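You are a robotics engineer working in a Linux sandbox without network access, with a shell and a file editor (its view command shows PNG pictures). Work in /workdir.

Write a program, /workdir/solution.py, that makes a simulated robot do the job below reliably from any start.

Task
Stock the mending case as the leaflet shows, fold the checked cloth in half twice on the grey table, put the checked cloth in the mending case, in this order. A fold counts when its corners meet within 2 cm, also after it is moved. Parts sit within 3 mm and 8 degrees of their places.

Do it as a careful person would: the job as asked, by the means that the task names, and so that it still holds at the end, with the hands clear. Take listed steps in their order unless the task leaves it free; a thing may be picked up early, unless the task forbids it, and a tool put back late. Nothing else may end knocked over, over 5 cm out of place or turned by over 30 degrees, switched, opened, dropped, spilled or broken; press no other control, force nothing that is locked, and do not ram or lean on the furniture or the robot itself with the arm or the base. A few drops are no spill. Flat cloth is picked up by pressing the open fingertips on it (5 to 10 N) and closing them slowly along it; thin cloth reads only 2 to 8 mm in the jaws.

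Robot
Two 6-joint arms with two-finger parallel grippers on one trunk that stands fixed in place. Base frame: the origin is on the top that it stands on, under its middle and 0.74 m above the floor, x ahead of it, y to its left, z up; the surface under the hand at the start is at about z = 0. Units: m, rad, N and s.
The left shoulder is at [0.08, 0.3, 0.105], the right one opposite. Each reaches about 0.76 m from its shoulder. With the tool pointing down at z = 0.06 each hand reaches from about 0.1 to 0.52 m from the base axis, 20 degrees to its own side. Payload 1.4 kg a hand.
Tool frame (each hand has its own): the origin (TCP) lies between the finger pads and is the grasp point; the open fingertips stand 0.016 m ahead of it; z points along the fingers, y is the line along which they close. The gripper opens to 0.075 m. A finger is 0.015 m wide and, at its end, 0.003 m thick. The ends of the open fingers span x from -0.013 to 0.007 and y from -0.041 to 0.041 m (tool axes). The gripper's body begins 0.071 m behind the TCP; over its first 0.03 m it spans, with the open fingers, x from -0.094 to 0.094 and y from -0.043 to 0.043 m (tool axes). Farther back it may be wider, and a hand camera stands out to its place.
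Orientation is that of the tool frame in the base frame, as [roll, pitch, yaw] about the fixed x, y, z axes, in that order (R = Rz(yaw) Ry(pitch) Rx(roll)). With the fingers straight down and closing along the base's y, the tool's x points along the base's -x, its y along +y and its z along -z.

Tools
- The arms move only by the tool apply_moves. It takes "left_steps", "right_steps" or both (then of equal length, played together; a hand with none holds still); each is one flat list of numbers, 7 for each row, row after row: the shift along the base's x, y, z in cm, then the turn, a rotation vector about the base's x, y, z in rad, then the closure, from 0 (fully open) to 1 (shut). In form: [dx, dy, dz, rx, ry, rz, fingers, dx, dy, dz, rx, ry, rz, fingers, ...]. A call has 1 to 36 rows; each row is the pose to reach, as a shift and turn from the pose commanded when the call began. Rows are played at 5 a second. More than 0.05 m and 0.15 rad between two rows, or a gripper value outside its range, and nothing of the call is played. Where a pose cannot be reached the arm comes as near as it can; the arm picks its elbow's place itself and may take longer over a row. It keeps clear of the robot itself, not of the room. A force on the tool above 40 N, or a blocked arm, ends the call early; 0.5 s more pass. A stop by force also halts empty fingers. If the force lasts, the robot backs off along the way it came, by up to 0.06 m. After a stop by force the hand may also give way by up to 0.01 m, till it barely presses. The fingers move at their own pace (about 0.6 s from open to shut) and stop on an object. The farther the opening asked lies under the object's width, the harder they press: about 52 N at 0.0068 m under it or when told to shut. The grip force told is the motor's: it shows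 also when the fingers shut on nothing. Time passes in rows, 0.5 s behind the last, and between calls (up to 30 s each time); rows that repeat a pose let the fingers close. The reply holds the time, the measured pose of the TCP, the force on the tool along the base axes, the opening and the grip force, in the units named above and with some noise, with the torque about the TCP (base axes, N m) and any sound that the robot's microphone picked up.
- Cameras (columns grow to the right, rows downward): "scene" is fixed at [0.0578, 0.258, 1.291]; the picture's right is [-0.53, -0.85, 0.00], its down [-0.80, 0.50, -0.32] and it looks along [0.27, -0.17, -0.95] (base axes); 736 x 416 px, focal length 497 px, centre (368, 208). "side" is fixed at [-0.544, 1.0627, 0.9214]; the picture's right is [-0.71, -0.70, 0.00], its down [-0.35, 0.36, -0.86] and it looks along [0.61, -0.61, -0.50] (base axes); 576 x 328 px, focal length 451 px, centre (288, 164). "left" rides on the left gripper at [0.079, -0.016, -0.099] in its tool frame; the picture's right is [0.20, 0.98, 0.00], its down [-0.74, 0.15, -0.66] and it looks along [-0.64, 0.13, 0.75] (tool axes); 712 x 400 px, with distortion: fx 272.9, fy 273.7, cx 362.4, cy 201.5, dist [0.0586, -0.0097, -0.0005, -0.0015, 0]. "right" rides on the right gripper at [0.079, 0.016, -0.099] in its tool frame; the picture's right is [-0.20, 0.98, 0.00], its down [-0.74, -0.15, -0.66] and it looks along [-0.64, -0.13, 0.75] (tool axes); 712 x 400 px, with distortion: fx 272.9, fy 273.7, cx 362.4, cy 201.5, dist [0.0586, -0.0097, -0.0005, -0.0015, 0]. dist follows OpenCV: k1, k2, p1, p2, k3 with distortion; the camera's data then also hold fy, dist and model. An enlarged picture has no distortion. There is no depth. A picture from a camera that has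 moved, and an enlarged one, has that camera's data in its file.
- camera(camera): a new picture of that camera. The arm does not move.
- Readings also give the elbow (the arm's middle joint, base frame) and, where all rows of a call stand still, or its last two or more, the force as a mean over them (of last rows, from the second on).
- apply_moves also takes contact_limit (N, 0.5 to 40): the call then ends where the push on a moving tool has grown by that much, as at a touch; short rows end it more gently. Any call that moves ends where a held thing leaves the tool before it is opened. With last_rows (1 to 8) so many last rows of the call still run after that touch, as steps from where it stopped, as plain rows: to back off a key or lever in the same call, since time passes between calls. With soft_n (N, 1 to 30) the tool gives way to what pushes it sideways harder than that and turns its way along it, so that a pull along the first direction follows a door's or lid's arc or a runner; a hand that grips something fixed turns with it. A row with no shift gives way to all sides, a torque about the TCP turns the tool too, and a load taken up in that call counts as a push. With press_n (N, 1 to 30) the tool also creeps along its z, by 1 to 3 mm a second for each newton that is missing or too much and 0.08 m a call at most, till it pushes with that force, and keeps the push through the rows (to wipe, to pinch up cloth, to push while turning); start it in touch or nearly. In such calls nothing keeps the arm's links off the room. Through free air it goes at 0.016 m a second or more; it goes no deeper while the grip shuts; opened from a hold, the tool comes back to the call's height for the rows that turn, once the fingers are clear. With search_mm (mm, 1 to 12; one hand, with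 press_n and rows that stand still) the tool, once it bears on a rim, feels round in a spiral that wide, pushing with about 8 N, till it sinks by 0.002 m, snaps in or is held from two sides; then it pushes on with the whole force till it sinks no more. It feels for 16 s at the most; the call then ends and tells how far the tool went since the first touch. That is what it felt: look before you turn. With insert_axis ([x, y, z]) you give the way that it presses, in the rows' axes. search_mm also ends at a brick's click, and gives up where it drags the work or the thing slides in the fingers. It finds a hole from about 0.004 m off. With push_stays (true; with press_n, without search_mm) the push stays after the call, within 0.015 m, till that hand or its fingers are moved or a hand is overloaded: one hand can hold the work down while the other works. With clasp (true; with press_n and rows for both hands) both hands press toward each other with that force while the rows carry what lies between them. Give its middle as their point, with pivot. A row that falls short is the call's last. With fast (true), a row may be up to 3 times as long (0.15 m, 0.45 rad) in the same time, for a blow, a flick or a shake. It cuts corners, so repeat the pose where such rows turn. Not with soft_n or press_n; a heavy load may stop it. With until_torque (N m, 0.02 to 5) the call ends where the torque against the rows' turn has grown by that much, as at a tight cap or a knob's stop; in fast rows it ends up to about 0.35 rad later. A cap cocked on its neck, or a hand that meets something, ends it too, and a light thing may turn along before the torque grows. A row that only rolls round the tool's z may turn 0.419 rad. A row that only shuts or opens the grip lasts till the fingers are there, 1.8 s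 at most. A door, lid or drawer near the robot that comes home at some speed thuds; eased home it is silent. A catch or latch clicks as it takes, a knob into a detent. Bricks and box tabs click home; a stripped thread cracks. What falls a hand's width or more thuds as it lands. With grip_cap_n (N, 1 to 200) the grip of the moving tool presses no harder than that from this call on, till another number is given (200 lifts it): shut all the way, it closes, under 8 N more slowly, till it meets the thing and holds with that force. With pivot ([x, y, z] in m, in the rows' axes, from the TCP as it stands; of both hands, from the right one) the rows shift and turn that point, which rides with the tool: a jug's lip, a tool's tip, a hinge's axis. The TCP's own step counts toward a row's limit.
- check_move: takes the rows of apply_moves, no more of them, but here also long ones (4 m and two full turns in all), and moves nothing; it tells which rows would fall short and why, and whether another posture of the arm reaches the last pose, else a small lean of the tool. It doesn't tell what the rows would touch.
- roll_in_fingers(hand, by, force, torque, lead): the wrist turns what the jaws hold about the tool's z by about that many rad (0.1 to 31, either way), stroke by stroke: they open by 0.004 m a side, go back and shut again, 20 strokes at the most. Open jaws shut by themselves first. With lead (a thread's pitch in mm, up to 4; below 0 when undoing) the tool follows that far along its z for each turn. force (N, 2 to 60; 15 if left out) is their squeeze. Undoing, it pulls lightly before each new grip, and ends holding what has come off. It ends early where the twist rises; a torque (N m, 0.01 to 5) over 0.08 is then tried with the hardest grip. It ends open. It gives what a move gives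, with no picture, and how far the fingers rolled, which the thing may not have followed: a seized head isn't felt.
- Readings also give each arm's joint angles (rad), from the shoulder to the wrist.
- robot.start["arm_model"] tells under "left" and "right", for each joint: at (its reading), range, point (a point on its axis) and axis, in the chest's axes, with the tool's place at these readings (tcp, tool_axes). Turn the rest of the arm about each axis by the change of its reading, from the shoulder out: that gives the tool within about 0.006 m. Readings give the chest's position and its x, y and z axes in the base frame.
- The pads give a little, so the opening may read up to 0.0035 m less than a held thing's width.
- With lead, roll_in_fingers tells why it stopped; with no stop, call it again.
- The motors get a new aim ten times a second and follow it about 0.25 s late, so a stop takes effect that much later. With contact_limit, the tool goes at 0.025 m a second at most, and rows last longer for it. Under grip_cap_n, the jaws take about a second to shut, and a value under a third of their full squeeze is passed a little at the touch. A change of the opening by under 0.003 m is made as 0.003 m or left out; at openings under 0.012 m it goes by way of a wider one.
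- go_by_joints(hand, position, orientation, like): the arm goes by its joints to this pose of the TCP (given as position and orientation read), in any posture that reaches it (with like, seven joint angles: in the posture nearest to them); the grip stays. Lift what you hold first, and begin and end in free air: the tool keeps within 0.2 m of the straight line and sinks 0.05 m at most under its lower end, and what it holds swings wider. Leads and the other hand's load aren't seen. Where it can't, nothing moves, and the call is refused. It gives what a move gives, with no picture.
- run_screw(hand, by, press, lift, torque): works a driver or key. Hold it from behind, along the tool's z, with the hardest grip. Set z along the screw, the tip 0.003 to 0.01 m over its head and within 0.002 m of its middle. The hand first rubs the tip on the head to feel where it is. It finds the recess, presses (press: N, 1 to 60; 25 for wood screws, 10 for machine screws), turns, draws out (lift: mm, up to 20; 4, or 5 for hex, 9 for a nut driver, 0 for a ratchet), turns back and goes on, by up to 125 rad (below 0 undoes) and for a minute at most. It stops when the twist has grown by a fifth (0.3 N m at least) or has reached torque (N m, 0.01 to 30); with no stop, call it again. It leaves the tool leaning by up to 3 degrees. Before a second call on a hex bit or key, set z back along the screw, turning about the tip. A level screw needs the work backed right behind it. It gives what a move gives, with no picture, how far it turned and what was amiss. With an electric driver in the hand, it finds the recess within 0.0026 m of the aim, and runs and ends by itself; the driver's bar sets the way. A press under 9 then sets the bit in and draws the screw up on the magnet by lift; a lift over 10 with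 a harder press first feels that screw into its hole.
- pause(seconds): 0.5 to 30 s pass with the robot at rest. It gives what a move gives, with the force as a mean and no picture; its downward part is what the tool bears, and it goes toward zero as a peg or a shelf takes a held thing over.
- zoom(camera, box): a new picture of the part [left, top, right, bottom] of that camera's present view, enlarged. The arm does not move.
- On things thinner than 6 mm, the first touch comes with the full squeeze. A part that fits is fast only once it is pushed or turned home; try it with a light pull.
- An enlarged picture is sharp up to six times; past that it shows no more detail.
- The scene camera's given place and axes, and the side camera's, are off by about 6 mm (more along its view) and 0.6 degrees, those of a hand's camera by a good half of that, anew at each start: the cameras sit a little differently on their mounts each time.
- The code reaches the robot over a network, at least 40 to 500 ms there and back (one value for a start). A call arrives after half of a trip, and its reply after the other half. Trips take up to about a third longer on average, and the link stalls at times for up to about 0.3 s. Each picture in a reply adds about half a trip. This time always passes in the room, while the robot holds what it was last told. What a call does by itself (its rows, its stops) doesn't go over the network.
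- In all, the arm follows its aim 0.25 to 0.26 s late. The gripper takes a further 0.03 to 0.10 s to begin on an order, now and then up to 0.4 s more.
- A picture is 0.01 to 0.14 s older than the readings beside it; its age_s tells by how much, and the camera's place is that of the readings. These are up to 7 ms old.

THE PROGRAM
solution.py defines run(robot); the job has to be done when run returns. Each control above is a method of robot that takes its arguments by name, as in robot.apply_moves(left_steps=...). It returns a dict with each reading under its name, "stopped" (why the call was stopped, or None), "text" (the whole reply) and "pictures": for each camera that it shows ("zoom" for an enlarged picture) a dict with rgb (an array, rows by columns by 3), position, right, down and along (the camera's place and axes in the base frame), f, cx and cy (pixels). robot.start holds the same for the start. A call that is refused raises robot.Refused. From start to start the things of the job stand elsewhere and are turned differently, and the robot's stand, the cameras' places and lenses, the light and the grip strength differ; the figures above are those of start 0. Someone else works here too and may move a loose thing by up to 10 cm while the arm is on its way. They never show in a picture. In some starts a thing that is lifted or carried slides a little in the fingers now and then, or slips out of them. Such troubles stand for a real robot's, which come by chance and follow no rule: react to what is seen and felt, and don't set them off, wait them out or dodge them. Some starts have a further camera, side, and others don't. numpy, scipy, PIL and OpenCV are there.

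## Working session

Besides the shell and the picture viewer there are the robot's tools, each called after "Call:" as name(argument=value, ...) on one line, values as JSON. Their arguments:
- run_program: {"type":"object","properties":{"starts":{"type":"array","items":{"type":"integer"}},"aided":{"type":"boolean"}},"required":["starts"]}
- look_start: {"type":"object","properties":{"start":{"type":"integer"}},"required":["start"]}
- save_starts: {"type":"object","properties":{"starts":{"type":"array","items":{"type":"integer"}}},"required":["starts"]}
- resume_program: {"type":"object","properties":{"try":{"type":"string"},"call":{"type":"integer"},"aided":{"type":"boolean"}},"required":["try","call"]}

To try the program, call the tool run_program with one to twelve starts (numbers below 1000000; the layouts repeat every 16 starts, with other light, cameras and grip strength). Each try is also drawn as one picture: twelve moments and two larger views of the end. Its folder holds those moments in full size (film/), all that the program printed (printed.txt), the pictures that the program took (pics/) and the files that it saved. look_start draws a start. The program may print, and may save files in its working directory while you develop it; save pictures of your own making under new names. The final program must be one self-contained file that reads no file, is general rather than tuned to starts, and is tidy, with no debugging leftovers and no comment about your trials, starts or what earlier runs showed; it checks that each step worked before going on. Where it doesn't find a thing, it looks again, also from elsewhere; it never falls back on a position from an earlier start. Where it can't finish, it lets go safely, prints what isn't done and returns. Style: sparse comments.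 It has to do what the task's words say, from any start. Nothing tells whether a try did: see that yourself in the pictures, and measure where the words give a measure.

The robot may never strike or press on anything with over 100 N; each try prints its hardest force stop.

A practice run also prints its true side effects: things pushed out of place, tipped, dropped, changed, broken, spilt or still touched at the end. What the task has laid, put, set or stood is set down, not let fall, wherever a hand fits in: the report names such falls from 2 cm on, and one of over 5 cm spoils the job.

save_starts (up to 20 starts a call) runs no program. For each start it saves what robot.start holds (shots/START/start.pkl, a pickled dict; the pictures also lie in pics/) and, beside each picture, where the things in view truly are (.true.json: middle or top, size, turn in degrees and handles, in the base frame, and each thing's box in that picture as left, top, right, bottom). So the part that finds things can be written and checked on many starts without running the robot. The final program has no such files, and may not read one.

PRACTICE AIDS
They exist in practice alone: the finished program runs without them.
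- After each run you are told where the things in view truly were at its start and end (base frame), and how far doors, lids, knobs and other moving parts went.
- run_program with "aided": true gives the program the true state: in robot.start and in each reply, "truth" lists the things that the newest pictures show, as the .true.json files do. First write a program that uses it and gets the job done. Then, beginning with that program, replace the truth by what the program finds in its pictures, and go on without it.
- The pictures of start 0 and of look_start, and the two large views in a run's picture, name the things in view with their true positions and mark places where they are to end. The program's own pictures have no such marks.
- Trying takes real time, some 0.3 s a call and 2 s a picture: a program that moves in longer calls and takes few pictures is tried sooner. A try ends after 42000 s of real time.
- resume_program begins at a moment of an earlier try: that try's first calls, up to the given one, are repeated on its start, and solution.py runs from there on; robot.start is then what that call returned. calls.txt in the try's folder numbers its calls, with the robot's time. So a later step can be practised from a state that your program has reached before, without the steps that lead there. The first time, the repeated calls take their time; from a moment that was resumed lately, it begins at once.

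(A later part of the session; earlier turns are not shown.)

View /workdir/v/a.png

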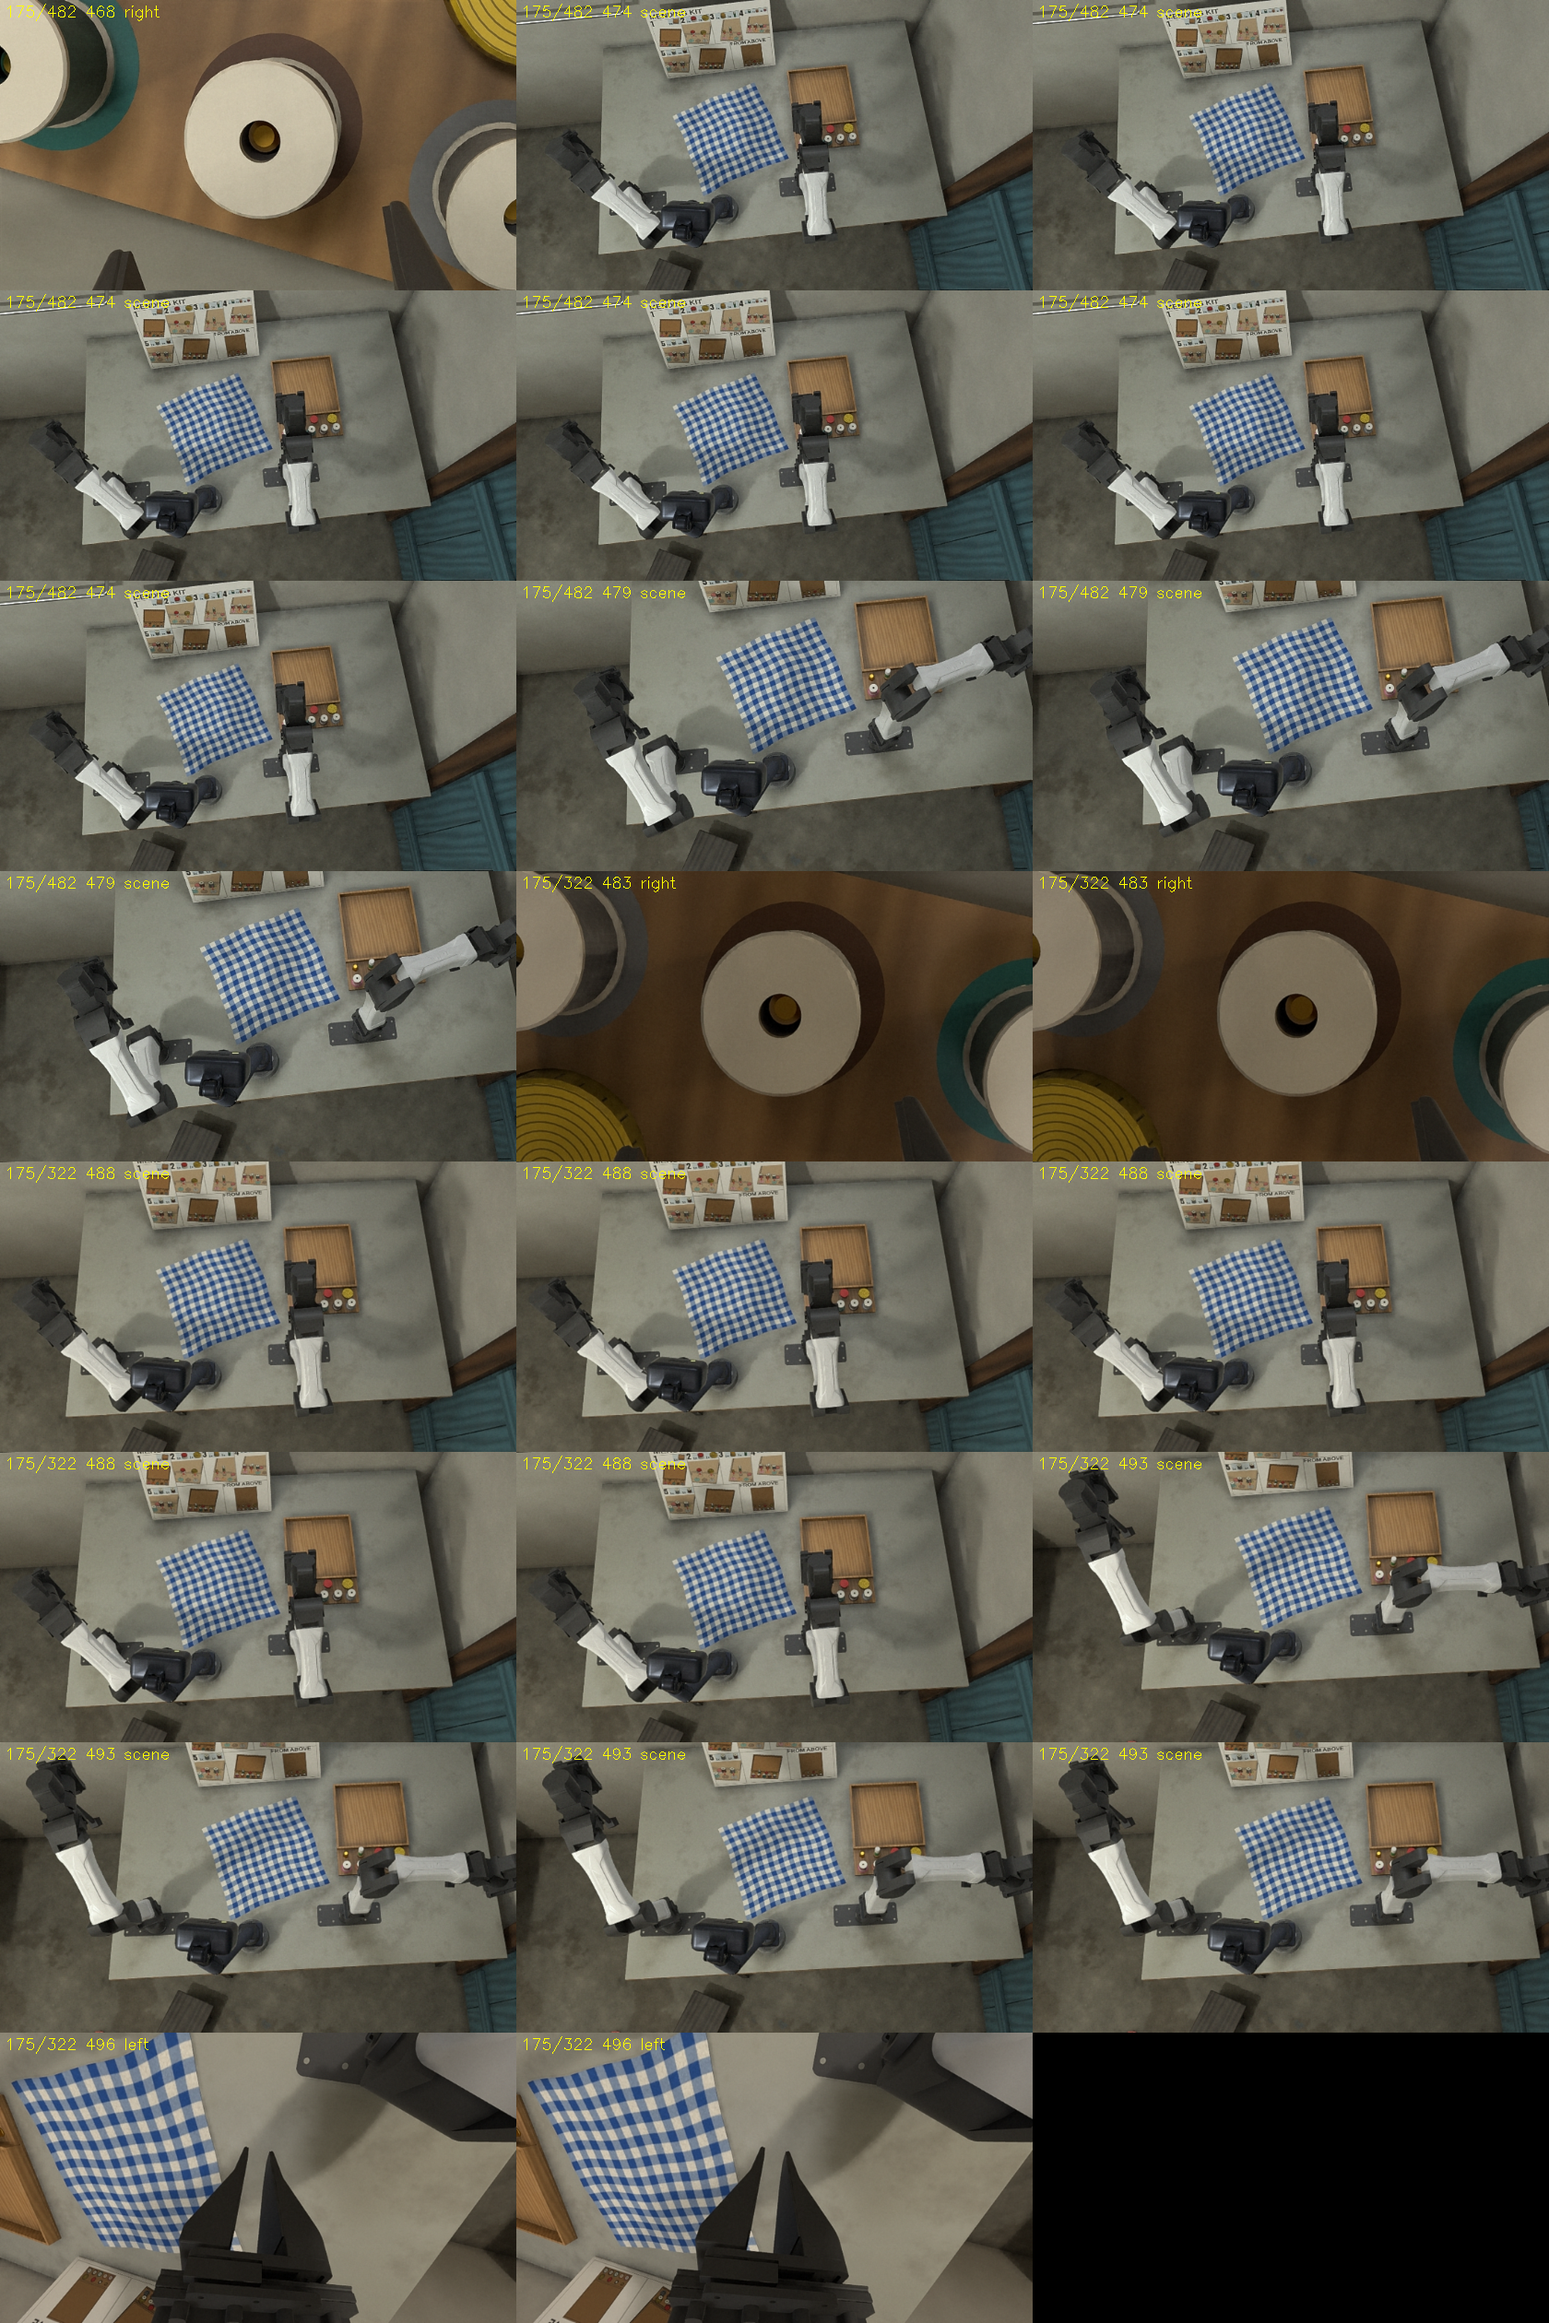

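```bash
cd /workdir && cat > t101.py <<'E'
"""t101.py: visual hull of mast and head"""
from devlib import *
import devlib; devlib.VERB=0
xs,ys,zs=np.arange(-.3,.15,.01),span(.2,.01),np.arange(0,1.1,.01)
P=grid(xs,ys,zs); hit=np.zeros(len(P)); seen=np.zeros(len(P)); ims=[]
for i in SHOTS:
    st=pickle.load(open(f'/workdir/shots/{i}/start.pkl','rb'))
    for cam in ('scene','side'):
        if cam not in st['pictures']: continue
        p=st['pictures'][cam]; v=View(p['rgb'],p['f'],(p['cx'],p['cy']),picture_frame(p),tint(grey_of(p['rgb']))-TABLE_TINT)
        r,b=v.tints; m=((b-r>.02)&(v.soft.mean(2)<.75*v.level)|(v.soft.mean(2)<.25*v.level)).astype(np.float32)
        px=v.project(P); s=v.shows(px); w=3 if cam=='side' else 1
        seen+=w*s; hit+=w*s*lookup(m,px)
        if cam=='side' and len(ims)<4: ims.append(cv2.resize(p['rgb'][...,::-1],(576,328)))
S=(hit/np.maximum(seen,8)).reshape(len(xs),len(ys),len(zs))
for k,z in enumerate(zs):
    a,b=np.nonzero(S[:,:,k]>.75)
    if len(a) and (k%3==0 or z>.5): print('%.2f x %.2f %.2f y %.2f %.2f'%(z,xs[a].min(),xs[a].max(),ys[b].min(),ys[b].max()))
cv2.imwrite('v/a.png',np.vstack([np.hstack(ims[:2]),np.hstack(ims[2:])]))
E
python3 t101.py
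```

```text
0.00 x -0.01 0.01 y -0.01 -0.01
0.03 x -0.03 0.02 y -0.04 0.02
0.06 x -0.04 0.02 y -0.03 0.03
0.09 x -0.30 0.02 y -0.20 0.03
0.12 x -0.30 0.00 y -0.20 0.04
0.15 x -0.30 -0.01 y -0.20 0.03
0.18 x -0.30 -0.02 y -0.20 0.02
0.21 x -0.30 -0.03 y -0.20 0.02
0.24 x -0.30 -0.04 y -0.20 0.02
0.27 x -0.30 -0.05 y -0.20 0.02
0.30 x -0.30 -0.06 y -0.20 0.02
0.33 x -0.30 -0.07 y -0.20 0.02
0.36 x -0.30 -0.08 y -0.20 0.03
0.39 x -0.30 -0.09 y -0.20 0.03
0.42 x -0.30 -0.10 y -0.20 0.04
0.45 x -0.30 -0.12 y -0.20 0.04
0.48 x -0.30 -0.13 y -0.20 0.05
0.51 x -0.30 -0.13 y -0.20 0.05
0.52 x -0.30 -0.13 y -0.20 0.06
0.53 x -0.30 -0.13 y -0.20 0.06
0.54 x -0.30 -0.12 y -0.20 0.06
0.55 x -0.30 -0.12 y -0.20 0.06
0.56 x -0.30 -0.13 y -0.20 0.06
0.57 x -0.30 -0.12 y -0.20 0.10
0.58 x -0.30 -0.12 y -0.20 0.10
0.59 x -0.30 -0.11 y -0.20 0.11
0.60 x -0.30 -0.10 y -0.20 0.10
0.61 x -0.30 -0.09 y -0.20 0.11
0.62 x -0.30 -0.09 y -0.20 0.10
0.63 x -0.30 -0.09 y -0.20 0.15
0.64 x -0.30 -0.09 y -0.20 0.10
0.65 x -0.30 -0.10 y -0.20 0.16
0.66 x -0.30 -0.10 y -0.20 0.16
0.67 x -0.30 -0.11 y -0.20 0.20
0.68 x -0.30 -0.11 y -0.20 0.19
0.69 x -0.30 -0.11 y -0.20 0.20
0.70 x -0.30 -0.12 y -0.20 0.19
0.71 x -0.30 -0.13 y -0.20 0.19
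0.72 x -0.30 -0.15 y -0.20 0.20
0.73 x -0.30 -0.17 y -0.20 0.20
0.74 x -0.30 -0.18 y -0.20 0.20
0.75 x -0.30 -0.20 y -0.20 0.20
0.76 x -0.30 -0.22 y -0.20 0.19
0.77 x -0.30 -0.23 y -0.20 0.20
0.78 x -0.30 -0.22 y -0.20 -0.05
0.79 x -0.30 -0.21 y -0.20 -0.03
0.80 x -0.30 -0.22 y -0.20 -0.03
0.81 x -0.30 -0.22 y -0.20 -0.03
0.82 x -0.30 -0.21 y -0.20 -0.03
0.83 x -0.30 -0.22 y -0.20 0.01
0.84 x -0.30 -0.22 y -0.20 0.02
0.85 x -0.30 -0.22 y -0.20 0.03
0.86 x -0.30 -0.23 y -0.20 0.09
0.87 x -0.30 -0.23 y -0.20 0.09
0.88 x -0.30 -0.23 y -0.20 0.12
0.89 x -0.30 -0.23 y -0.20 0.12
0.90 x -0.30 -0.22 y -0.19 0.19
0.91 x -0.30 -0.22 y -0.15 0.20
0.92 x -0.30 -0.22 y -0.12 0.20
0.93 x -0.30 -0.22 y -0.12 0.20
0.94 x -0.30 -0.22 y -0.12 0.20
0.95 x -0.30 -0.28 y -0.09 0.20
0.96 x -0.30 -0.23 y -0.08 0.20
0.97 x -0.30 -0.23 y -0.09 0.20
0.98 x -0.30 -0.19 y -0.10 0.20
0.99 x -0.30 -0.19 y -0.08 0.20
1.00 x -0.30 -0.19 y -0.09 0.20
1.01 x -0.30 -0.19 y -0.09 0.20
1.02 x -0.30 -0.20 y -0.11 0.20
1.03 x -0.30 -0.28 y 0.13 0.20
1.04 x -0.30 -0.28 y -0.11 0.20
1.05 x -0.30 -0.21 y -0.12 0.20
1.06 x -0.30 -0.20 y -0.15 0.20
1.07 x -0.25 -0.20 y -0.15 -0.04
1.08 x -0.24 -0.21 y -0.13 -0.08
1.09 x -0.25 -0.22 y -0.13 -0.08
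```

View /workdir/v/a.png

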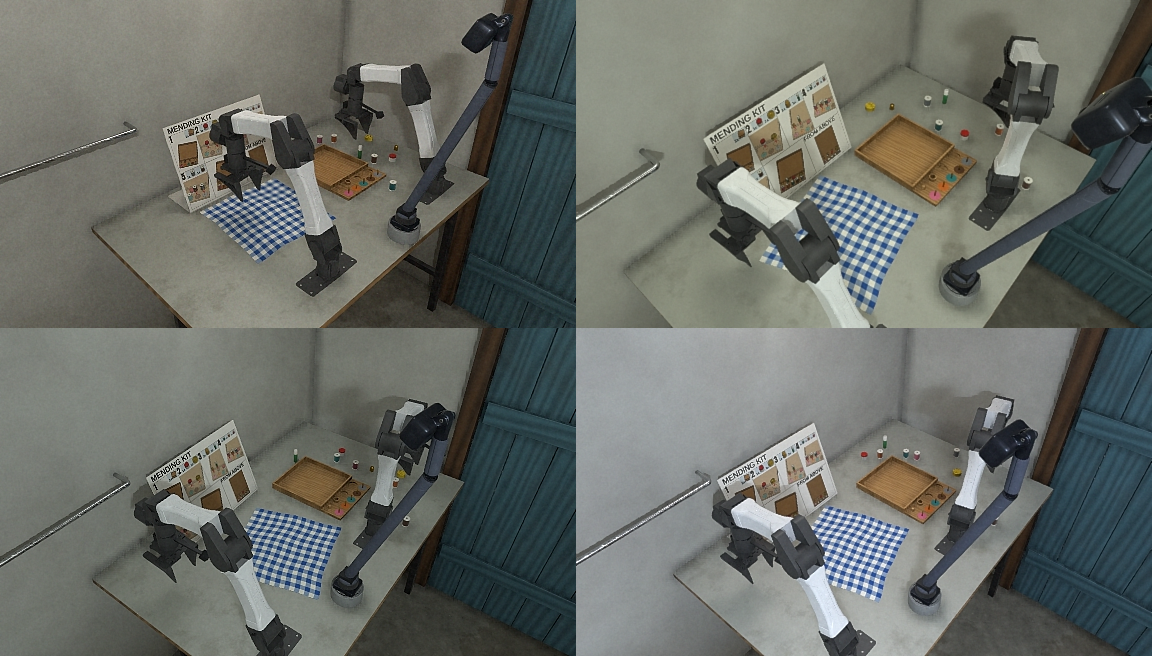

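```bash
cd /workdir && cat > t101.py <<'E'
from devlib import *
import devlib; devlib.VERB=0
MAST = np.array([[-.01, 0, .02, .05], [-.015, 0, .1, .035], [-.175, 0, .5, .03], [-.175, 0, .66, .045], [-.125, .04, .635, .055], [-.125, -.04, .635, .055]])
ims=[]
for i,cam in [(SHOTS[0],'side'),(482,'scene'),(322,'scene'),(326,'scene')]+[(i,'side') for i in SHOTS[1:8]]:
    st=pickle.load(open(f'/workdir/shots/{i}/start.pkl','rb'))
    if cam not in st['pictures'] or len(ims)==6: continue
    p=st['pictures'][cam]; v=View(p['rgb'],p['f'],(p['cx'],p['cy']),picture_frame(p),0*X[:2])
    im=cv2.resize(p['rgb'][...,::-1],None,fx=3,fy=3); im=cv2.convertScaleAbs(im,alpha=1.6)
    C=apply(inverse(v.frame),MAST[:,:3]); allp=[]
    for k in range(len(C)-1):
        pts=np.vstack([ring(C[j],MAST[j,3],16)[0] for j in (k,k+1)]); px=(3*v.project(pts,np.eye(4))).astype(np.int32); allp.append(px)
        cv2.polylines(im,[cv2.convexHull(px)],1,(0,255,255),1)
    a=np.vstack(allp); c=(a.min(0)+a.max(0))/2; s=int(np.ptp(a,axis=0).max()*1.15)
    ims.append(cv2.resize(cv2.getRectSubPix(im,(s,s),tuple(map(float,c))),(400,400)))
cv2.imwrite('v/a.png',np.vstack([np.hstack(ims[:3]),np.hstack(ims[3:])]))
E
python3 t101.py; grep -n "^def ring" -A6 src/*.py
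```

```text
src/2_vision.py:149:def ring(centre, radius, count):
src/2_vision.py-150-    angles = np.arange(count) * 2 * PI / count
src/2_vision.py-151-    out = np.c_[np.cos(angles), np.sin(angles), 0 * angles]
src/2_vision.py-152-    return centre + radius * out, np.cross(Z, out)
src/2_vision.py-153-
src/2_vision.py-154-
src/2_vision.py-155-def stretch(start, end, count):Traceback (most recent call last):
  File "/workdir/t101.py", line 6, in <module>
    st=pickle.load(open(f'/workdir/shots/{i}/start.pkl','rb'))
                   ~~~~^^^^^^^^^^^^^^^^^^^^^^^^^^^^^^^^^^^^^^
FileNotFoundError: [Errno 2] No such file or directory: '/workdir/shots/326/start.pkl'
```

View /workdir/v/a.png

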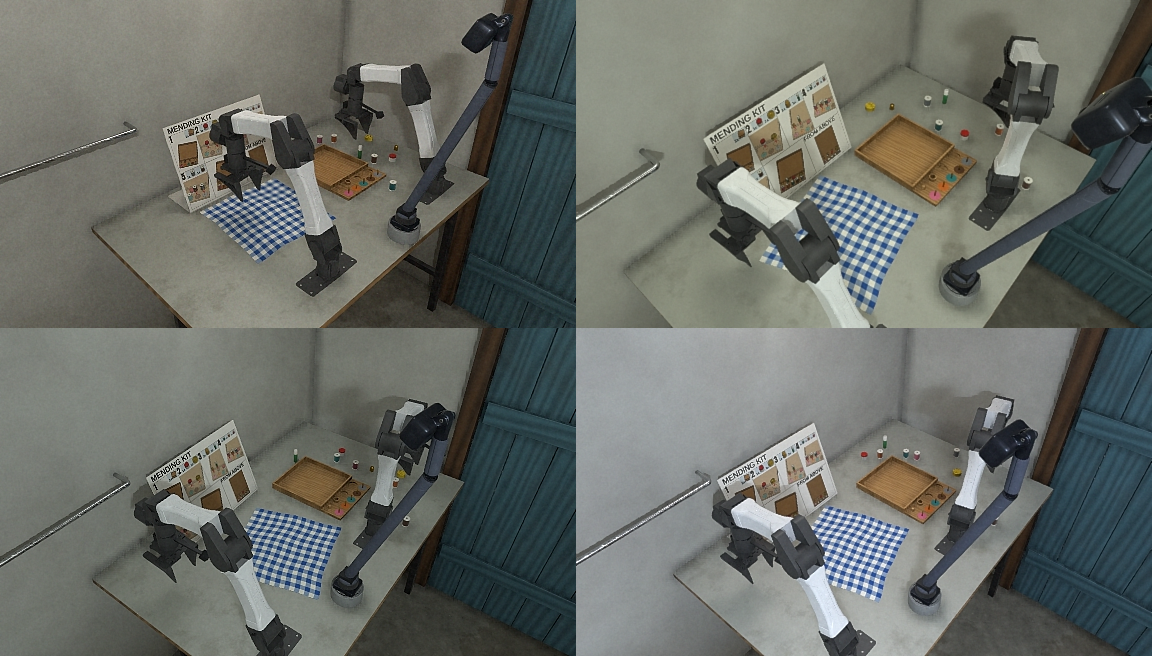

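```bash
cd /workdir && sed -i "s/(326,'scene')/(417,'scene')/" t101.py && python3 t101.py
```

```text
(no output)
```

View /workdir/v/a.png

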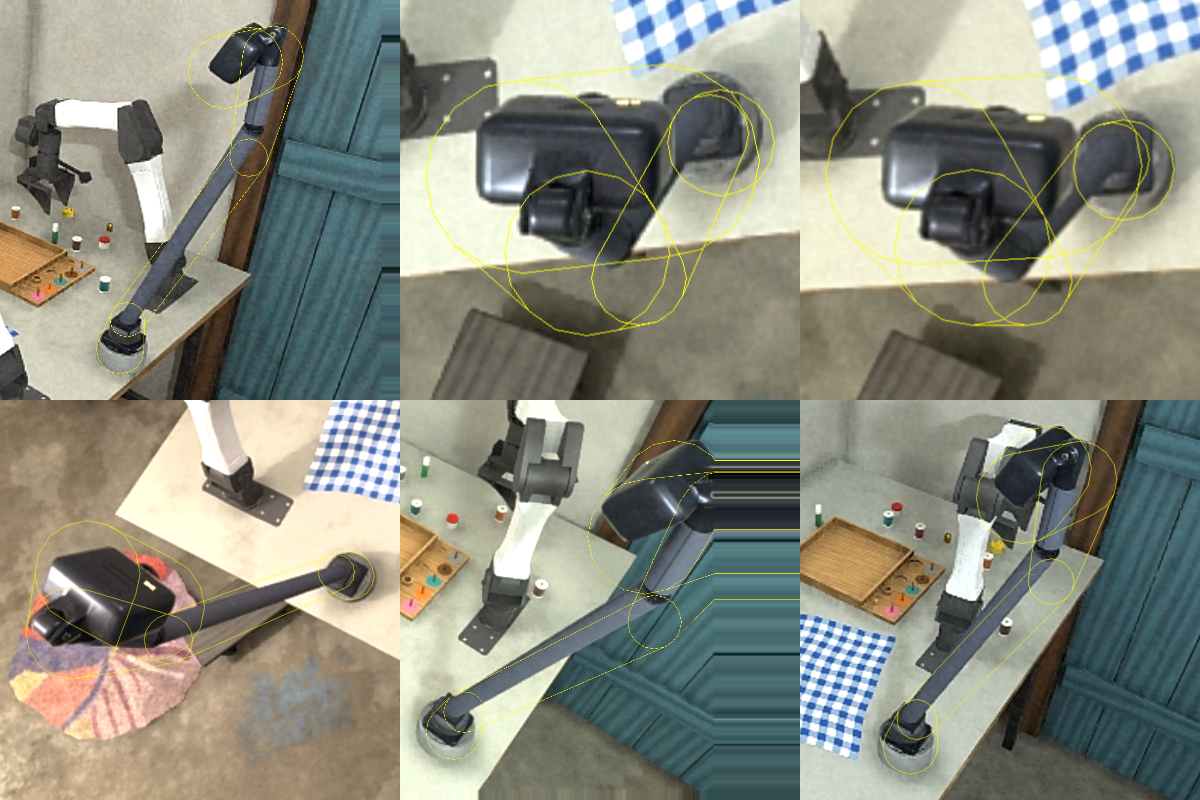

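```bash
cd /workdir && sed -n '/^def runviews/,/^def shot_rig/p' devlib.py; grep -n "^def tint" -A4 src/2_vision.py; sed -n '/    def survey/,/    def watch_case/p' src/7_cloth.py | head -60
```

```text
def runviews(run):
    """views of a run: list of dicts with .view loaded lazily"""
    d=glob.glob(f'/workdir/runs/{run}')[0]; out=[]
    with open(d+'/views.pkl','rb') as f:
        while True:
            try: out.append(pickle.load(f))
            except EOFError: break
    fs=sorted(glob.glob(d+'/pics/*_zoom.png'),key=lambda f:int(f.split('/')[-1].split('_')[0]))
    if len(fs)!=len(out): print('pictures',len(fs),'views',len(out))
    for m,f in zip(out[::-1],fs[::-1]): m['file']=f
    return out
def load(m): return View(cv2.imread(m['file'])[...,::-1],m['focal'],m['centre'],m['frame'],m['cast'],m['screens'])
def state(f):
    import io
    class U(pickle.Unpickler):
        def persistent_load(self, name): return globals()[name]
    return U(open('/workdir/runs/'+f,'rb')).load()
def keep(*a): pass
def note_call(*a): pass
def shot_rig(i):
41:def tint(rgb):
42-    return np.log((rgb[..., ::2] + 3) / (rgb[..., 1:2] + 3))
43-
44-
45-def grey_of(rgb):
    def survey(self):
        """See all of the cloth, with a hand camera too where the scene camera's sight is blocked."""
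        rig = self.rig
        area = self.sheet.points(.04) if self.sheet else self.room.free_spots(.05)
        direction, views = self.sheet.frame[:3, 0] if self.sheet else X, []
        for attempt in range(5):
            if attempt < 2:
                for arm in rig.arms:
                    arm.stand_aside(area)
                views = [rig.look(area + .3 * (area - area.mean(0)))]
            else:
                views += self.look_closer(area[cloth_evidence(views, area) == 0] if self.sheet else area)
            self.sheet = find_sheet(views, self.room, direction)
            area = self.sheet.points(.015) if self.sheet else self.room.free_spots(.05)
            if self.sheet and (cloth_evidence(views, area) == 0).mean() <= .02 * attempt:
                dev_cloth(self.sheet)  #D
                return self.sheet
        raise Trouble('the cloth was not found')

    def look_closer(self, points):
        for arm in sorted(self.rig.arms, key=lambda arm: norm(points.mean(0) - place(arm.root))):
            tools = arm.viewpoints(points.mean(0), (.24, .42), 1500, .025)
            tools = tools[tools[:, 2, 3] > .1]
            with suppress(Trouble):
                arm.go_to_any(tools[np.argsort(.01 * arm.effort(tools) - arm.sees(tools, points).mean(1))])
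                return [arm.look()]
        return []

    def slides(self, goal, turn):
        """Fingertip spots, drift and turn of slides toward the goal, best first. An open cloth needs both hands."""
        rig, sheet, middle = self.rig, self.sheet, place(self.sheet.frame)
        long = sheet.size > .75 * CLOTH
        across = Y if long.all() else sheet.frame[:3, long.argmax()] * np.sign(sheet.frame[1, long.argmax()])
        choices = []
        for part in (turn, .75 * turn, turn / 2, 0):
            drift, left_over = rot(-part / 2 * Z) @ (goal - middle) / np.sinc(part / 2 / PI), .12 * abs(turn - part)
            if long.any():
                lead = .06 * unit(drift)[0] * long.all()
                choices += [(left_over + abs(ahead - lead) / 2, dict(zip(rig.arms, middle + ahead * X + np.outer([.12, -.12], across))),
                             drift, part) for ahead in span(.06 if long.all() else .03, .03)]
            if not long.all():
                choices += [(left_over + misfit + .01 * norm(spot - place(arm.root)), {arm: spot}, fitting, part)
                            for misfit, spot, fitting in sheet.tows(drift, part) for arm in rig.arms]
        return [choice[1:] for choice in sorted(choices, key=lambda choice: choice[0])]

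    def plan_slides(self, goal, turn):
        """The cloth's motions and the hands' ways for the slides that there is room for."""
        def room_round(points):
            return np.minimum(self.room.distance(points), body_distance(points)).min()

        def ways_for(arm, points, turns):
            for twist in (0, .5, -.5, 1, -1):
                yaws = heading(arm.outward(points.mean(0))) + turns - turns.mean() + twist
                way = np.array(arm.leaning(at_tip(points, hand_down(yaws))))
                if arm.clearance(shifted(way, (.01 + points[0, 2]) * Z), 0, alone=True).min() > .012:
                    yield way

        def apart(ways):
            joints = [backward(arm.root, way) for arm, way in zip(self.rig.arms, ways)]
            return min(self.rig.left.apart(*joints).min(), .04) if ways[1:] else .04
```

```bash
cd /workdir && cat > t102.py <<'E'
from devlib import *
import devlib; devlib.VERB=0
ims=[]
for run,ns in (('175_start322',(493,496,510,526)),('175_start482',(479,)),('175_start430',(900,))):
    V=runviews(run)
    for n in ns:
        m=min(V,key=lambda v:abs(v['n']-n)); v=load(m); r,b=v.tints
        a=cv2.applyColorMap((np.clip((b-r)/1.,0,1)*255).astype(np.uint8),cv2.COLORMAP_JET)
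        ims.append(np.hstack([cv2.resize(x,(400,225)) for x in (v.rgb[...,::-1].astype(np.uint8),a)]))
cv2.imwrite('v/a.png',np.vstack([np.hstack(ims[i:i+2]) for i in (0,2,4)]))
E
python3 t102.py
```

```text
(no output)
```

View /workdir/v/a.png

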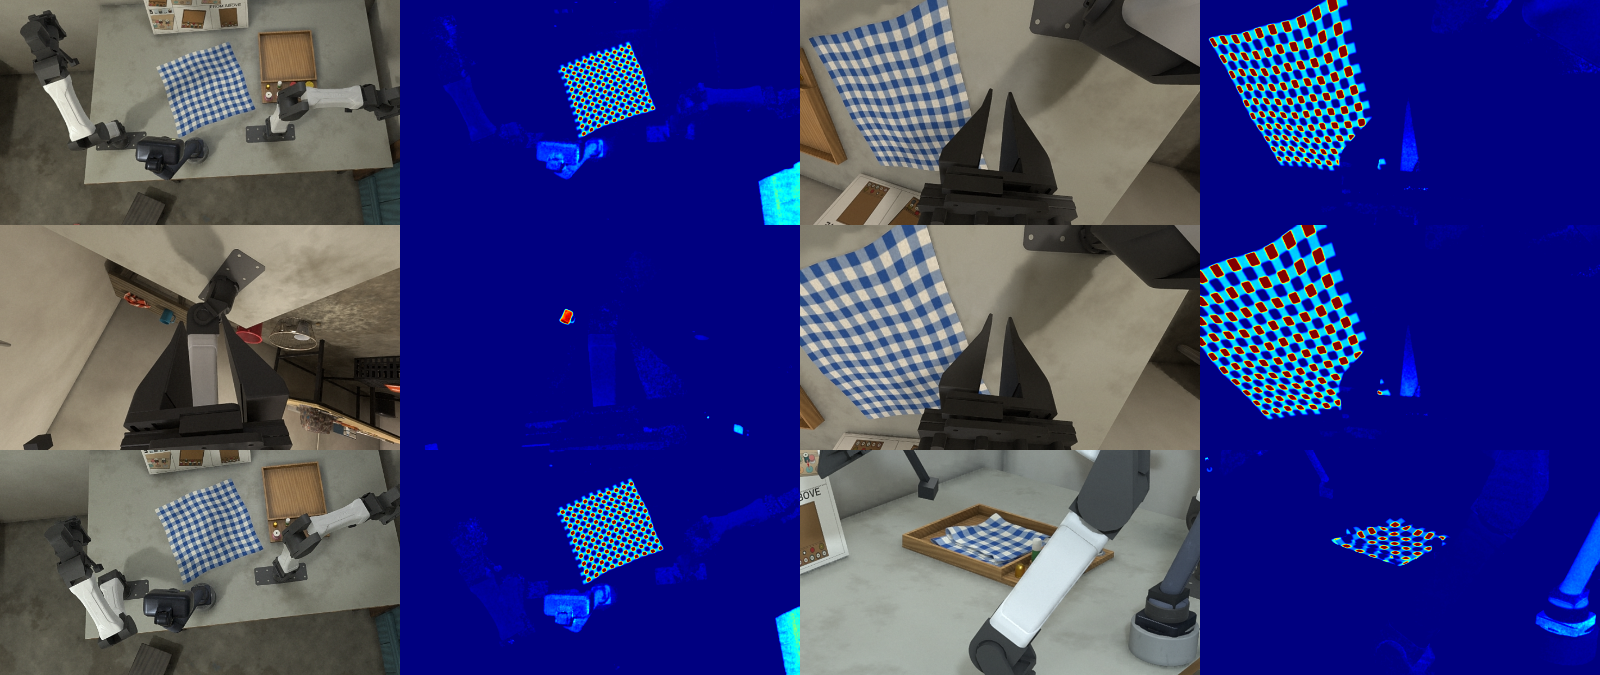

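```bash
cd /workdir && ./lg 175_start430 | sed -n '/STATE stocked/,$p' | grep -v "NOTE case moved" | cut -c1-170 | tail -42; python3 - <<'E'
import pickle,glob,numpy as np
P=np.array([pickle.load(open(f,'rb'))['pictures']['scene']['position'] for f in glob.glob('shots/*/start.pkl')])
print(np.percentile(P,[0,3,10,50,90,97,100],axis=0).round(2))
E
sed -n '/    def stow/,$p' src/7_cloth.py
```

```text
632 1014s NOTE roll -22.8 1.8309
633 1014s now pull 285,101,36 270,77,1 265,81,2 285,94,34 | 286,220,25 288,114,24
636 1022s now down 284,100,28 270,77,1 265,80,2 284,93,27 | 283,218,15 288,114,16
641 1025s now wide 278,96,20 270,77,1 265,80,2 277,88,20 | 281,219,16 285,110,14
643 1028s now open 276,94,13 270,77,1 265,80,2 273,87,11 | 256,220,52 260,106,47
651 1041s now open 289,92,11 282,79,1 277,81,2 285,88,10 | 279,221,53 287,115,45
659 1045s corner r see_corners 0:14,17,11 1:7,4,1 2:2,6,2 3:10,13,10
668 1065s now open 294,96,11 288,85,1 283,87,2 291,94,9 | 299,101,47 470,-173,150
677 1077s cloth sheet [353. 186.] 0.27 [197. 177.] 0.86 | @288,88 3:-3,-2,-2 2:-11,-9,-9 1:-6,-11,-10 | max 16 0.026 0.28
677 1077s STATE fold2
690 1106s slide [0.4261 0.1291 0. ] -1.8416 left [0.39 0.25 0.49 0.04] expect sheet [441. 101.] -1.52 [197. 177.] 0.86
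694 1112s cloth sheet [450. 110.] -1.53 [199. 183.] 0.90 | @362,188 3:-1,4,-2 2:-6,14,-10 1:-10,9,-10 | max 18 0.02 0.28
701 1126s slide [0.4261 0.1291 0. ] -0.0458 left [0.42 0.13 0.4 0.15] expect sheet [432. 124.] -1.55 [199. 183.] 0.90
704 1131s cloth sheet [433. 120.] -1.55 [198. 184.] 0.90 | @344,200 3:1,4,-3 2:-4,14,-11 1:-7,9,-11 | max 18 0.02 0.28
704 1131s STATE slid
705 1131s NOTE overhang 235.1
715 1154s cloth shut | @348,196 3:1,5,-3 2:-4,17,-10 1:-7,12,-11 | max 20 0.021 0.28
716 1157s GAP 0.0
717 1157s cloth lifted | @348,196 3:1,5,-3 2:-4,17,-11 1:-7,12,-11 | max 20 0.02 0.28
717 1157s TROUBLE the fingers did not catch the folded cloth [('persist', 2487), ('stow', 2460), ('draw_in', 2434), ('pinch_peak', 2409)]
727 1172s cloth sheet [437. 116.] -1.55 [199. 187.] 0.88 | @348,196 3:1,5,-3 2:-4,17,-11 1:-7,12,-11 | max 20 0.02 0.28
728 1172s NOTE overhang 230.7
738 1194s cloth shut | @350,192 3:0,5,-3 2:-5,17,-9 1:-9,13,-10 | max 19 0.021 0.27
739 1198s move r 13 [495.2 39. 54. ] F [-0.7, -0.2, -1.3] gap 0.0 39.5 stopped in row 13 (right hand): the held thing left the tool; the commanded pose is now the measure
739 1198s GAP 0.0
740 1198s cloth lifted | @350,192 3:0,5,-3 2:-5,18,-9 1:-9,13,-10 | max 20 0.021 0.28
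740 1198s TROUBLE the fingers did not catch the folded cloth [('persist', 2487), ('stow', 2460), ('draw_in', 2434), ('pinch_peak', 2409)]
750 1214s cloth sheet [439. 112.] -1.54 [200. 186.] 0.89 | @350,192 3:0,5,-3 2:-5,18,-9 1:-9,13,-10 | max 20 0.021 0.28
751 1214s NOTE overhang 227.7
761 1235s cloth shut | @354,186 3:0,5,-3 2:-6,17,-9 1:-9,12,-10 | max 20 0.023 0.28
762 1239s GAP 2.2
763 1239s cloth lifted | @357,184 3:0,5,-3 2:-6,17,-9 1:-9,12,-10 | max 20 0.046 0.27
778 1260s cloth laid | @393,-45 3:4,1,-4 2:3,13,-9 1:-4,17,-10 | max 20 0.032 0.27
778 1260s GAP 2.2 room [0.0119]
790 1279s cloth sheet [480. -126.] 1.56 [184. 207.] 0.82 | @393,-46 3:4,1,-4 2:3,14,-9 1:-4,18,-9 | max 20 0.03 0.27
791 1279s NOTE overhang 7.9
798 1293s slide [0.4454 -0.146 0. ] 0.0121 right [0.44 -0.15 0.4 -0.17] expect sheet [454. -141.] 1.56 [184. 207.] 0.82
807 1305s cloth sheet [443. -158.] 1.49 [215. 184.] 0.78 | @366,-58 3:9,4,-5 2:8,17,-9 1:1,21,-9 | max 22 0.03 0.28
808 1305s NOTE case likeness 0.272 [0.2527] [0.012 0.028 -0. ]
808 1305s NOTE case not fitted
808 1305s NOTE overhang -9.4
808 1305s END ['the corners of the folded cloth may not meet within 2 cm']
[[-0.56 -0.6   0.62]
 [-0.34 -0.42  0.63]
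 [-0.14 -0.32  1.01]
 [ 0.01  0.    1.3 ]
 [ 0.53  0.47  1.34]
 [ 0.57  0.86  1.39]
 [ 0.6   1.19  1.6 ]]
    def stow(self):
        if self.failures:
            self.survey()
        if self.peak is None:
            self.rig.stand_aside(self.room.case_area())
            self.watch_case()
            self.arrange(flat(apply(self.tray, [.275, .02, 0])), heading(-self.tray[:3, 0]), .025)
            self.peak = apply(self.sheet.frame, CLOTH / 4 * (X + Y))
            save_state(self, self.rig, 'slid')  #D
        if self.overhang() > .09:
            self.draw_in(.045 + .004 * self.failures)
            self.survey()
        for _ in range(4):
            if self.overhang() < .004:
                return
            askew = heading((inverse(self.tray) @ self.sheet.frame)[:3, 0])
            self.slide(flat(place(self.tray)), PI / 4 - (askew + PI / 4) % (PI / 2))
        if self.overhang() > .01:
            raise Trouble('the cloth does not lie inside the case')

    def recover(self):
        """Lower what the hands hold, open them and lift them clear."""
        for arm in self.rig.arms:
            arm.retake_aim()
        holding = [arm for arm in self.rig.arms if arm.opening < .002 and arm.gap > .7 * LAYER]
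        if holding:
            with suppress(*SETBACKS):
                self.rig.carry({arm: [shifted(arm.goal, min(.02 - tip(arm.goal)[2], 0) * Z)] for arm in holding})
        for arm in self.rig.arms:
            if arm in holding or tip(arm.tool)[2] < .04:
                with suppress(*SETBACKS):
                    arm.set_opening(max(arm.gap, .03))
                    arm.withdraw()

    def persist(self, step):
        for self.failures in range(5):
            try:
                return step()
            except SETBACKS as trouble:
                dev('TROUBLE', trouble, [(x.name, x.lineno) for x in traceback.extract_tb(trouble.__traceback__)])  #D
                reason = trouble
                self.recover()
        raise reason
```

```bash
cd /workdir && python3 - <<'E'
from devlib import *
V=runviews('175_start430')
ns=[v['n'] for v in V[-9:]]
import os; os.system('python3 vv.py 175/430:'+','.join(map(str,ns)))
E
```

```text
(no output)
```

View /workdir/v/a.png

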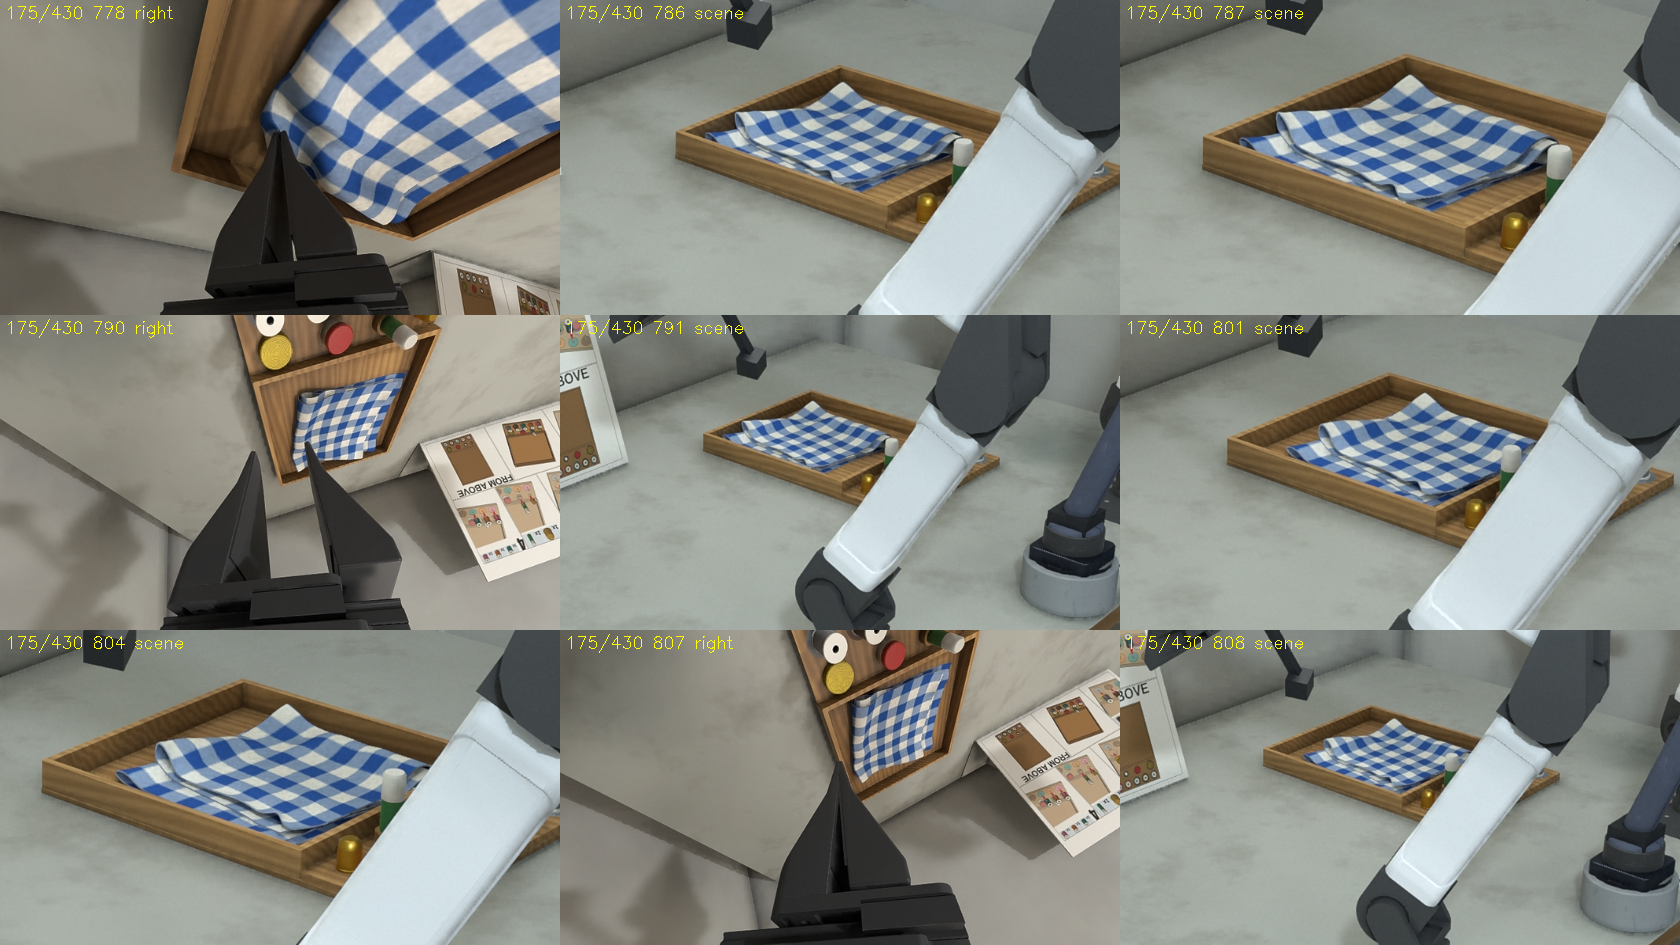

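```bash
cd /workdir && python3 - <<'E'
import pickle,glob,numpy as np
R=[]
for f in glob.glob('shots/*/start.pkl'):
    p=pickle.load(open(f,'rb'))['pictures']['scene']; e=np.array(p['position']); d=e-[.35,0,0]
    R.append((np.degrees(np.arctan2(d[2],np.hypot(*d[:2]))),int(f.split('/')[1]),*e))
R.sort()
for r in R[:22]: print('%.0f %d  %.2f %.2f %.2f'%r)
print(np.percentile([r[0] for r in R],[25,50,75]))
E
sed -n 1,135p src/6_stock.py | grep -v "^$" | sed -n '22,125p'; ./lg 175_start408 | sed -n '/STATE tape/,/TROUBLE/p' | cut -c1-150 | head -30
```

```text
25 430  -0.56 1.19 0.70
34 453  -0.37 0.86 0.75
34 6  -0.44 1.15 0.94
35 462  -0.39 0.79 0.76
38 494  -0.28 0.83 0.82
38 31  -0.37 0.78 0.84
42 437  -0.17 0.86 0.92
46 21  -0.08 0.85 0.98
47 15  0.57 0.89 1.00
50 10  0.06 0.79 1.01
52 5  -0.12 0.95 1.36
53 405  -0.08 0.71 1.09
53 485  -0.10 0.69 1.10
54 490  -0.10 0.00 0.62
54 466  -0.10 -0.01 0.62
54 429  -0.10 -0.01 0.62
55 415  -0.09 0.01 0.62
55 472  -0.09 -0.00 0.63
55 454  -0.09 0.01 0.63
63 18  0.40 0.73 1.41
64 471  -0.19 -0.29 1.28
64 436  0.45 -0.60 1.26
[67.40136116 72.00207067 76.29482982]
        view = view.reduced(2500 / np.median(view.scale(spots)))
        parts = [part for name in ORDER for part in find_standing(view, name, spots)]
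        if self.fallen and not self.known(self.fallen.name):
            parts += find_fallen(view, self.fallen.name, spots)
        for part in parts:
            sunk = self.room.grounded(part.middle)[2] + part.shape.resting_height(part.axis) - part.middle[2]
            part.foot = part.foot + (view.eye - part.middle) * sunk.clip(0) / (view.eye - part.middle)[2]
            if part.name in THREADS:
                part.name = thread_of(view, part)
                part.shape = SHAPES[part.name]
        return distinct(parts)
    def note(self, view, within=np.inf):
        """Add what is new in the view to the room."""
        near = (norm(self.spots - view.eye) < within) & view.shows(view.project(self.spots + .02 * Z))
        self.unseen[near] = .1 * self.unseen[near] if within < np.inf else np.minimum(self.unseen[near], .28)
        if not self.fallen or self.known(self.fallen.name):
            near &= self.spots[:, 2] == 0
        for part in self.detect(view, self.spots[near]) if near.any() else ():
            doubtful = part.name in THREADS or any(old.name == part.name for old in self.room.parts)
            if part.merit > .38 and not any(old.distance(part.middle) < .006 or doubtful and old.hides(part.middle[None], view.eye)
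                                            for old in self.room.parts):
                self.room.parts.append(part)
                dev('noted', part)  #D
    def search(self):
        """Look where least has been seen, in turn with the scene camera and with the hand."""
        arm, case = self.arm, self.room.case
        centre, radius = (self.fallen.foot, .1 + .03 * self.searches) if self.fallen else (apply(case, PARTS_MIDDLE), PARTS_SPREAD)
        interest = (self.unseen + .01) * np.exp(-norm((self.spots - centre) / radius) ** 4)
        sample = self.rig.random.choice(self.spots, 300, p=interest / interest.sum())
        if self.searches % (3 if self.fallen else 5) == 0:
            arm.stand_aside(sample)
            for spot in [centre] if self.fallen and not self.searches else apply(case, grid([-.08, .25], [-.16], [0])):
                self.note(self.rig.look(spot + grid([-.19, .19], [-.22, .22], [0])))
        else:
            tools = np.concatenate([arm.viewpoints(spot, (.24, .34), 25, .03) for spot in sample[:30]])
            tools = tools[tools[:, 2, 3] > .11]
            covered = arm.sees(tools, sample) & (norm(sample - place(tools @ arm.mount)[:, None]) < .4)
            arm.go_to_any(tools[np.argsort(-covered.sum(1))])
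            self.note(arm.look(sample if self.fallen else None), .5)
        self.searches += 1
    def face(self, part):
        """Go where the hand camera has a close and slanting view of the part."""
        arm = self.arm
        tools = arm.viewpoints(part.middle, (.19, .3), 600)
        tools = tools[tools[:, 2, 3] > .1]
        eyes = place(tools @ arm.mount)
        steepness = np.maximum(unit(eyes - part.middle)[:, 2] - .8, 0)
        arm.go_to_any(tools[np.argsort(arm.effort(tools) + 40 * steepness - 6 * self.room.in_sight(part, eyes))])
    def inspect(self, part):
        """Name a part from near by, or strike it off."""
        self.face(part)
        self.room.parts.remove(part)
        view, nearby = self.arm.look(around(part, .025)), grid(span(.018, .003), span(.018, .003), [0])
        found = self.detect(view, self.room.grounded(part.middle + nearby))
        if found and not found[0].upright:
            found = distinct(found + self.detect(view, self.room.grounded(found[0].middle + nearby)))
        dev('inspected', part, found)  #D
        sure = [new for new in found if new.merit > (.42 if new is found[0] else .55) and (new.upright or new is found[0])]
        for new in sure[::-1]:
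            for old in self.room.parts:
                old.known &= old.name != new.name
            self.room.parts[:] = [old for old in self.room.parts if norm(old.middle - new.middle) > .017
                                  and (old.upright or old.known or old.merit > new.merit - .1)] + [new]
            new.known = True
    def find(self, name):
        def likelihood(part):
            return part.merit + (part.name == name) + 2 * (part.name in THREADS and name in THREADS or part.name == name)
        last_search = min(self.searches + 9, 24)
        for _ in range(40):
            if self.known(name):
                return self.known(name)
            doubtful = [part for part in self.room.parts if not part.known and likelihood(part) > 2]
            if doubtful:
                self.inspect(max(doubtful, key=likelihood))
            elif self.searches < last_search:
                self.search()
            else:
                break
        self.fallen = self.fallen or Part(name, apply(self.room.case, PARTS_MIDDLE))
        raise Trouble('it was not found')
    def seat(self, name, mouth=False):
        x, y, top, bottom = SEATS[name]
        return apply(self.room.case, [x, y, top if mouth else bottom])
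    def holds(self, part, leans, spare, without=None):
        """Tool poses that hold a part, with their leans and costs, the cheapest first."""
        arm, outward = self.arm, heading(self.arm.outward(part.foot))
        point = part.foot + (part.shape.reach + TIP - PINCH[2]) * Z if part.upright else part.middle + .003 * Z
        turns = span(2 if part.upright else 3.1, .1)
        turns, leans = grid(turns[abs(hand_down(outward + turns)[:, :, 1] @ part.axis) < .45], leans).T
        matrices = hand_down(outward + turns, leans)
        tools = pose(point - matrices @ PINCH, matrices)
        room = np.min([arm.clearance(each, part.shape.width + spare, without=without)
                       for each in (tools, backed(tools, .025), backed(tools, .05), shifted(tools, .04 * Z))]
                      + [arm.clearance(tools, part.shape.width + closing, without=without) for closing in (0, spare / 2)], 0)
130 227s STATE tape
161 292s TROUBLE tape measure Trouble('it was not found') [('find', 1569)]
```

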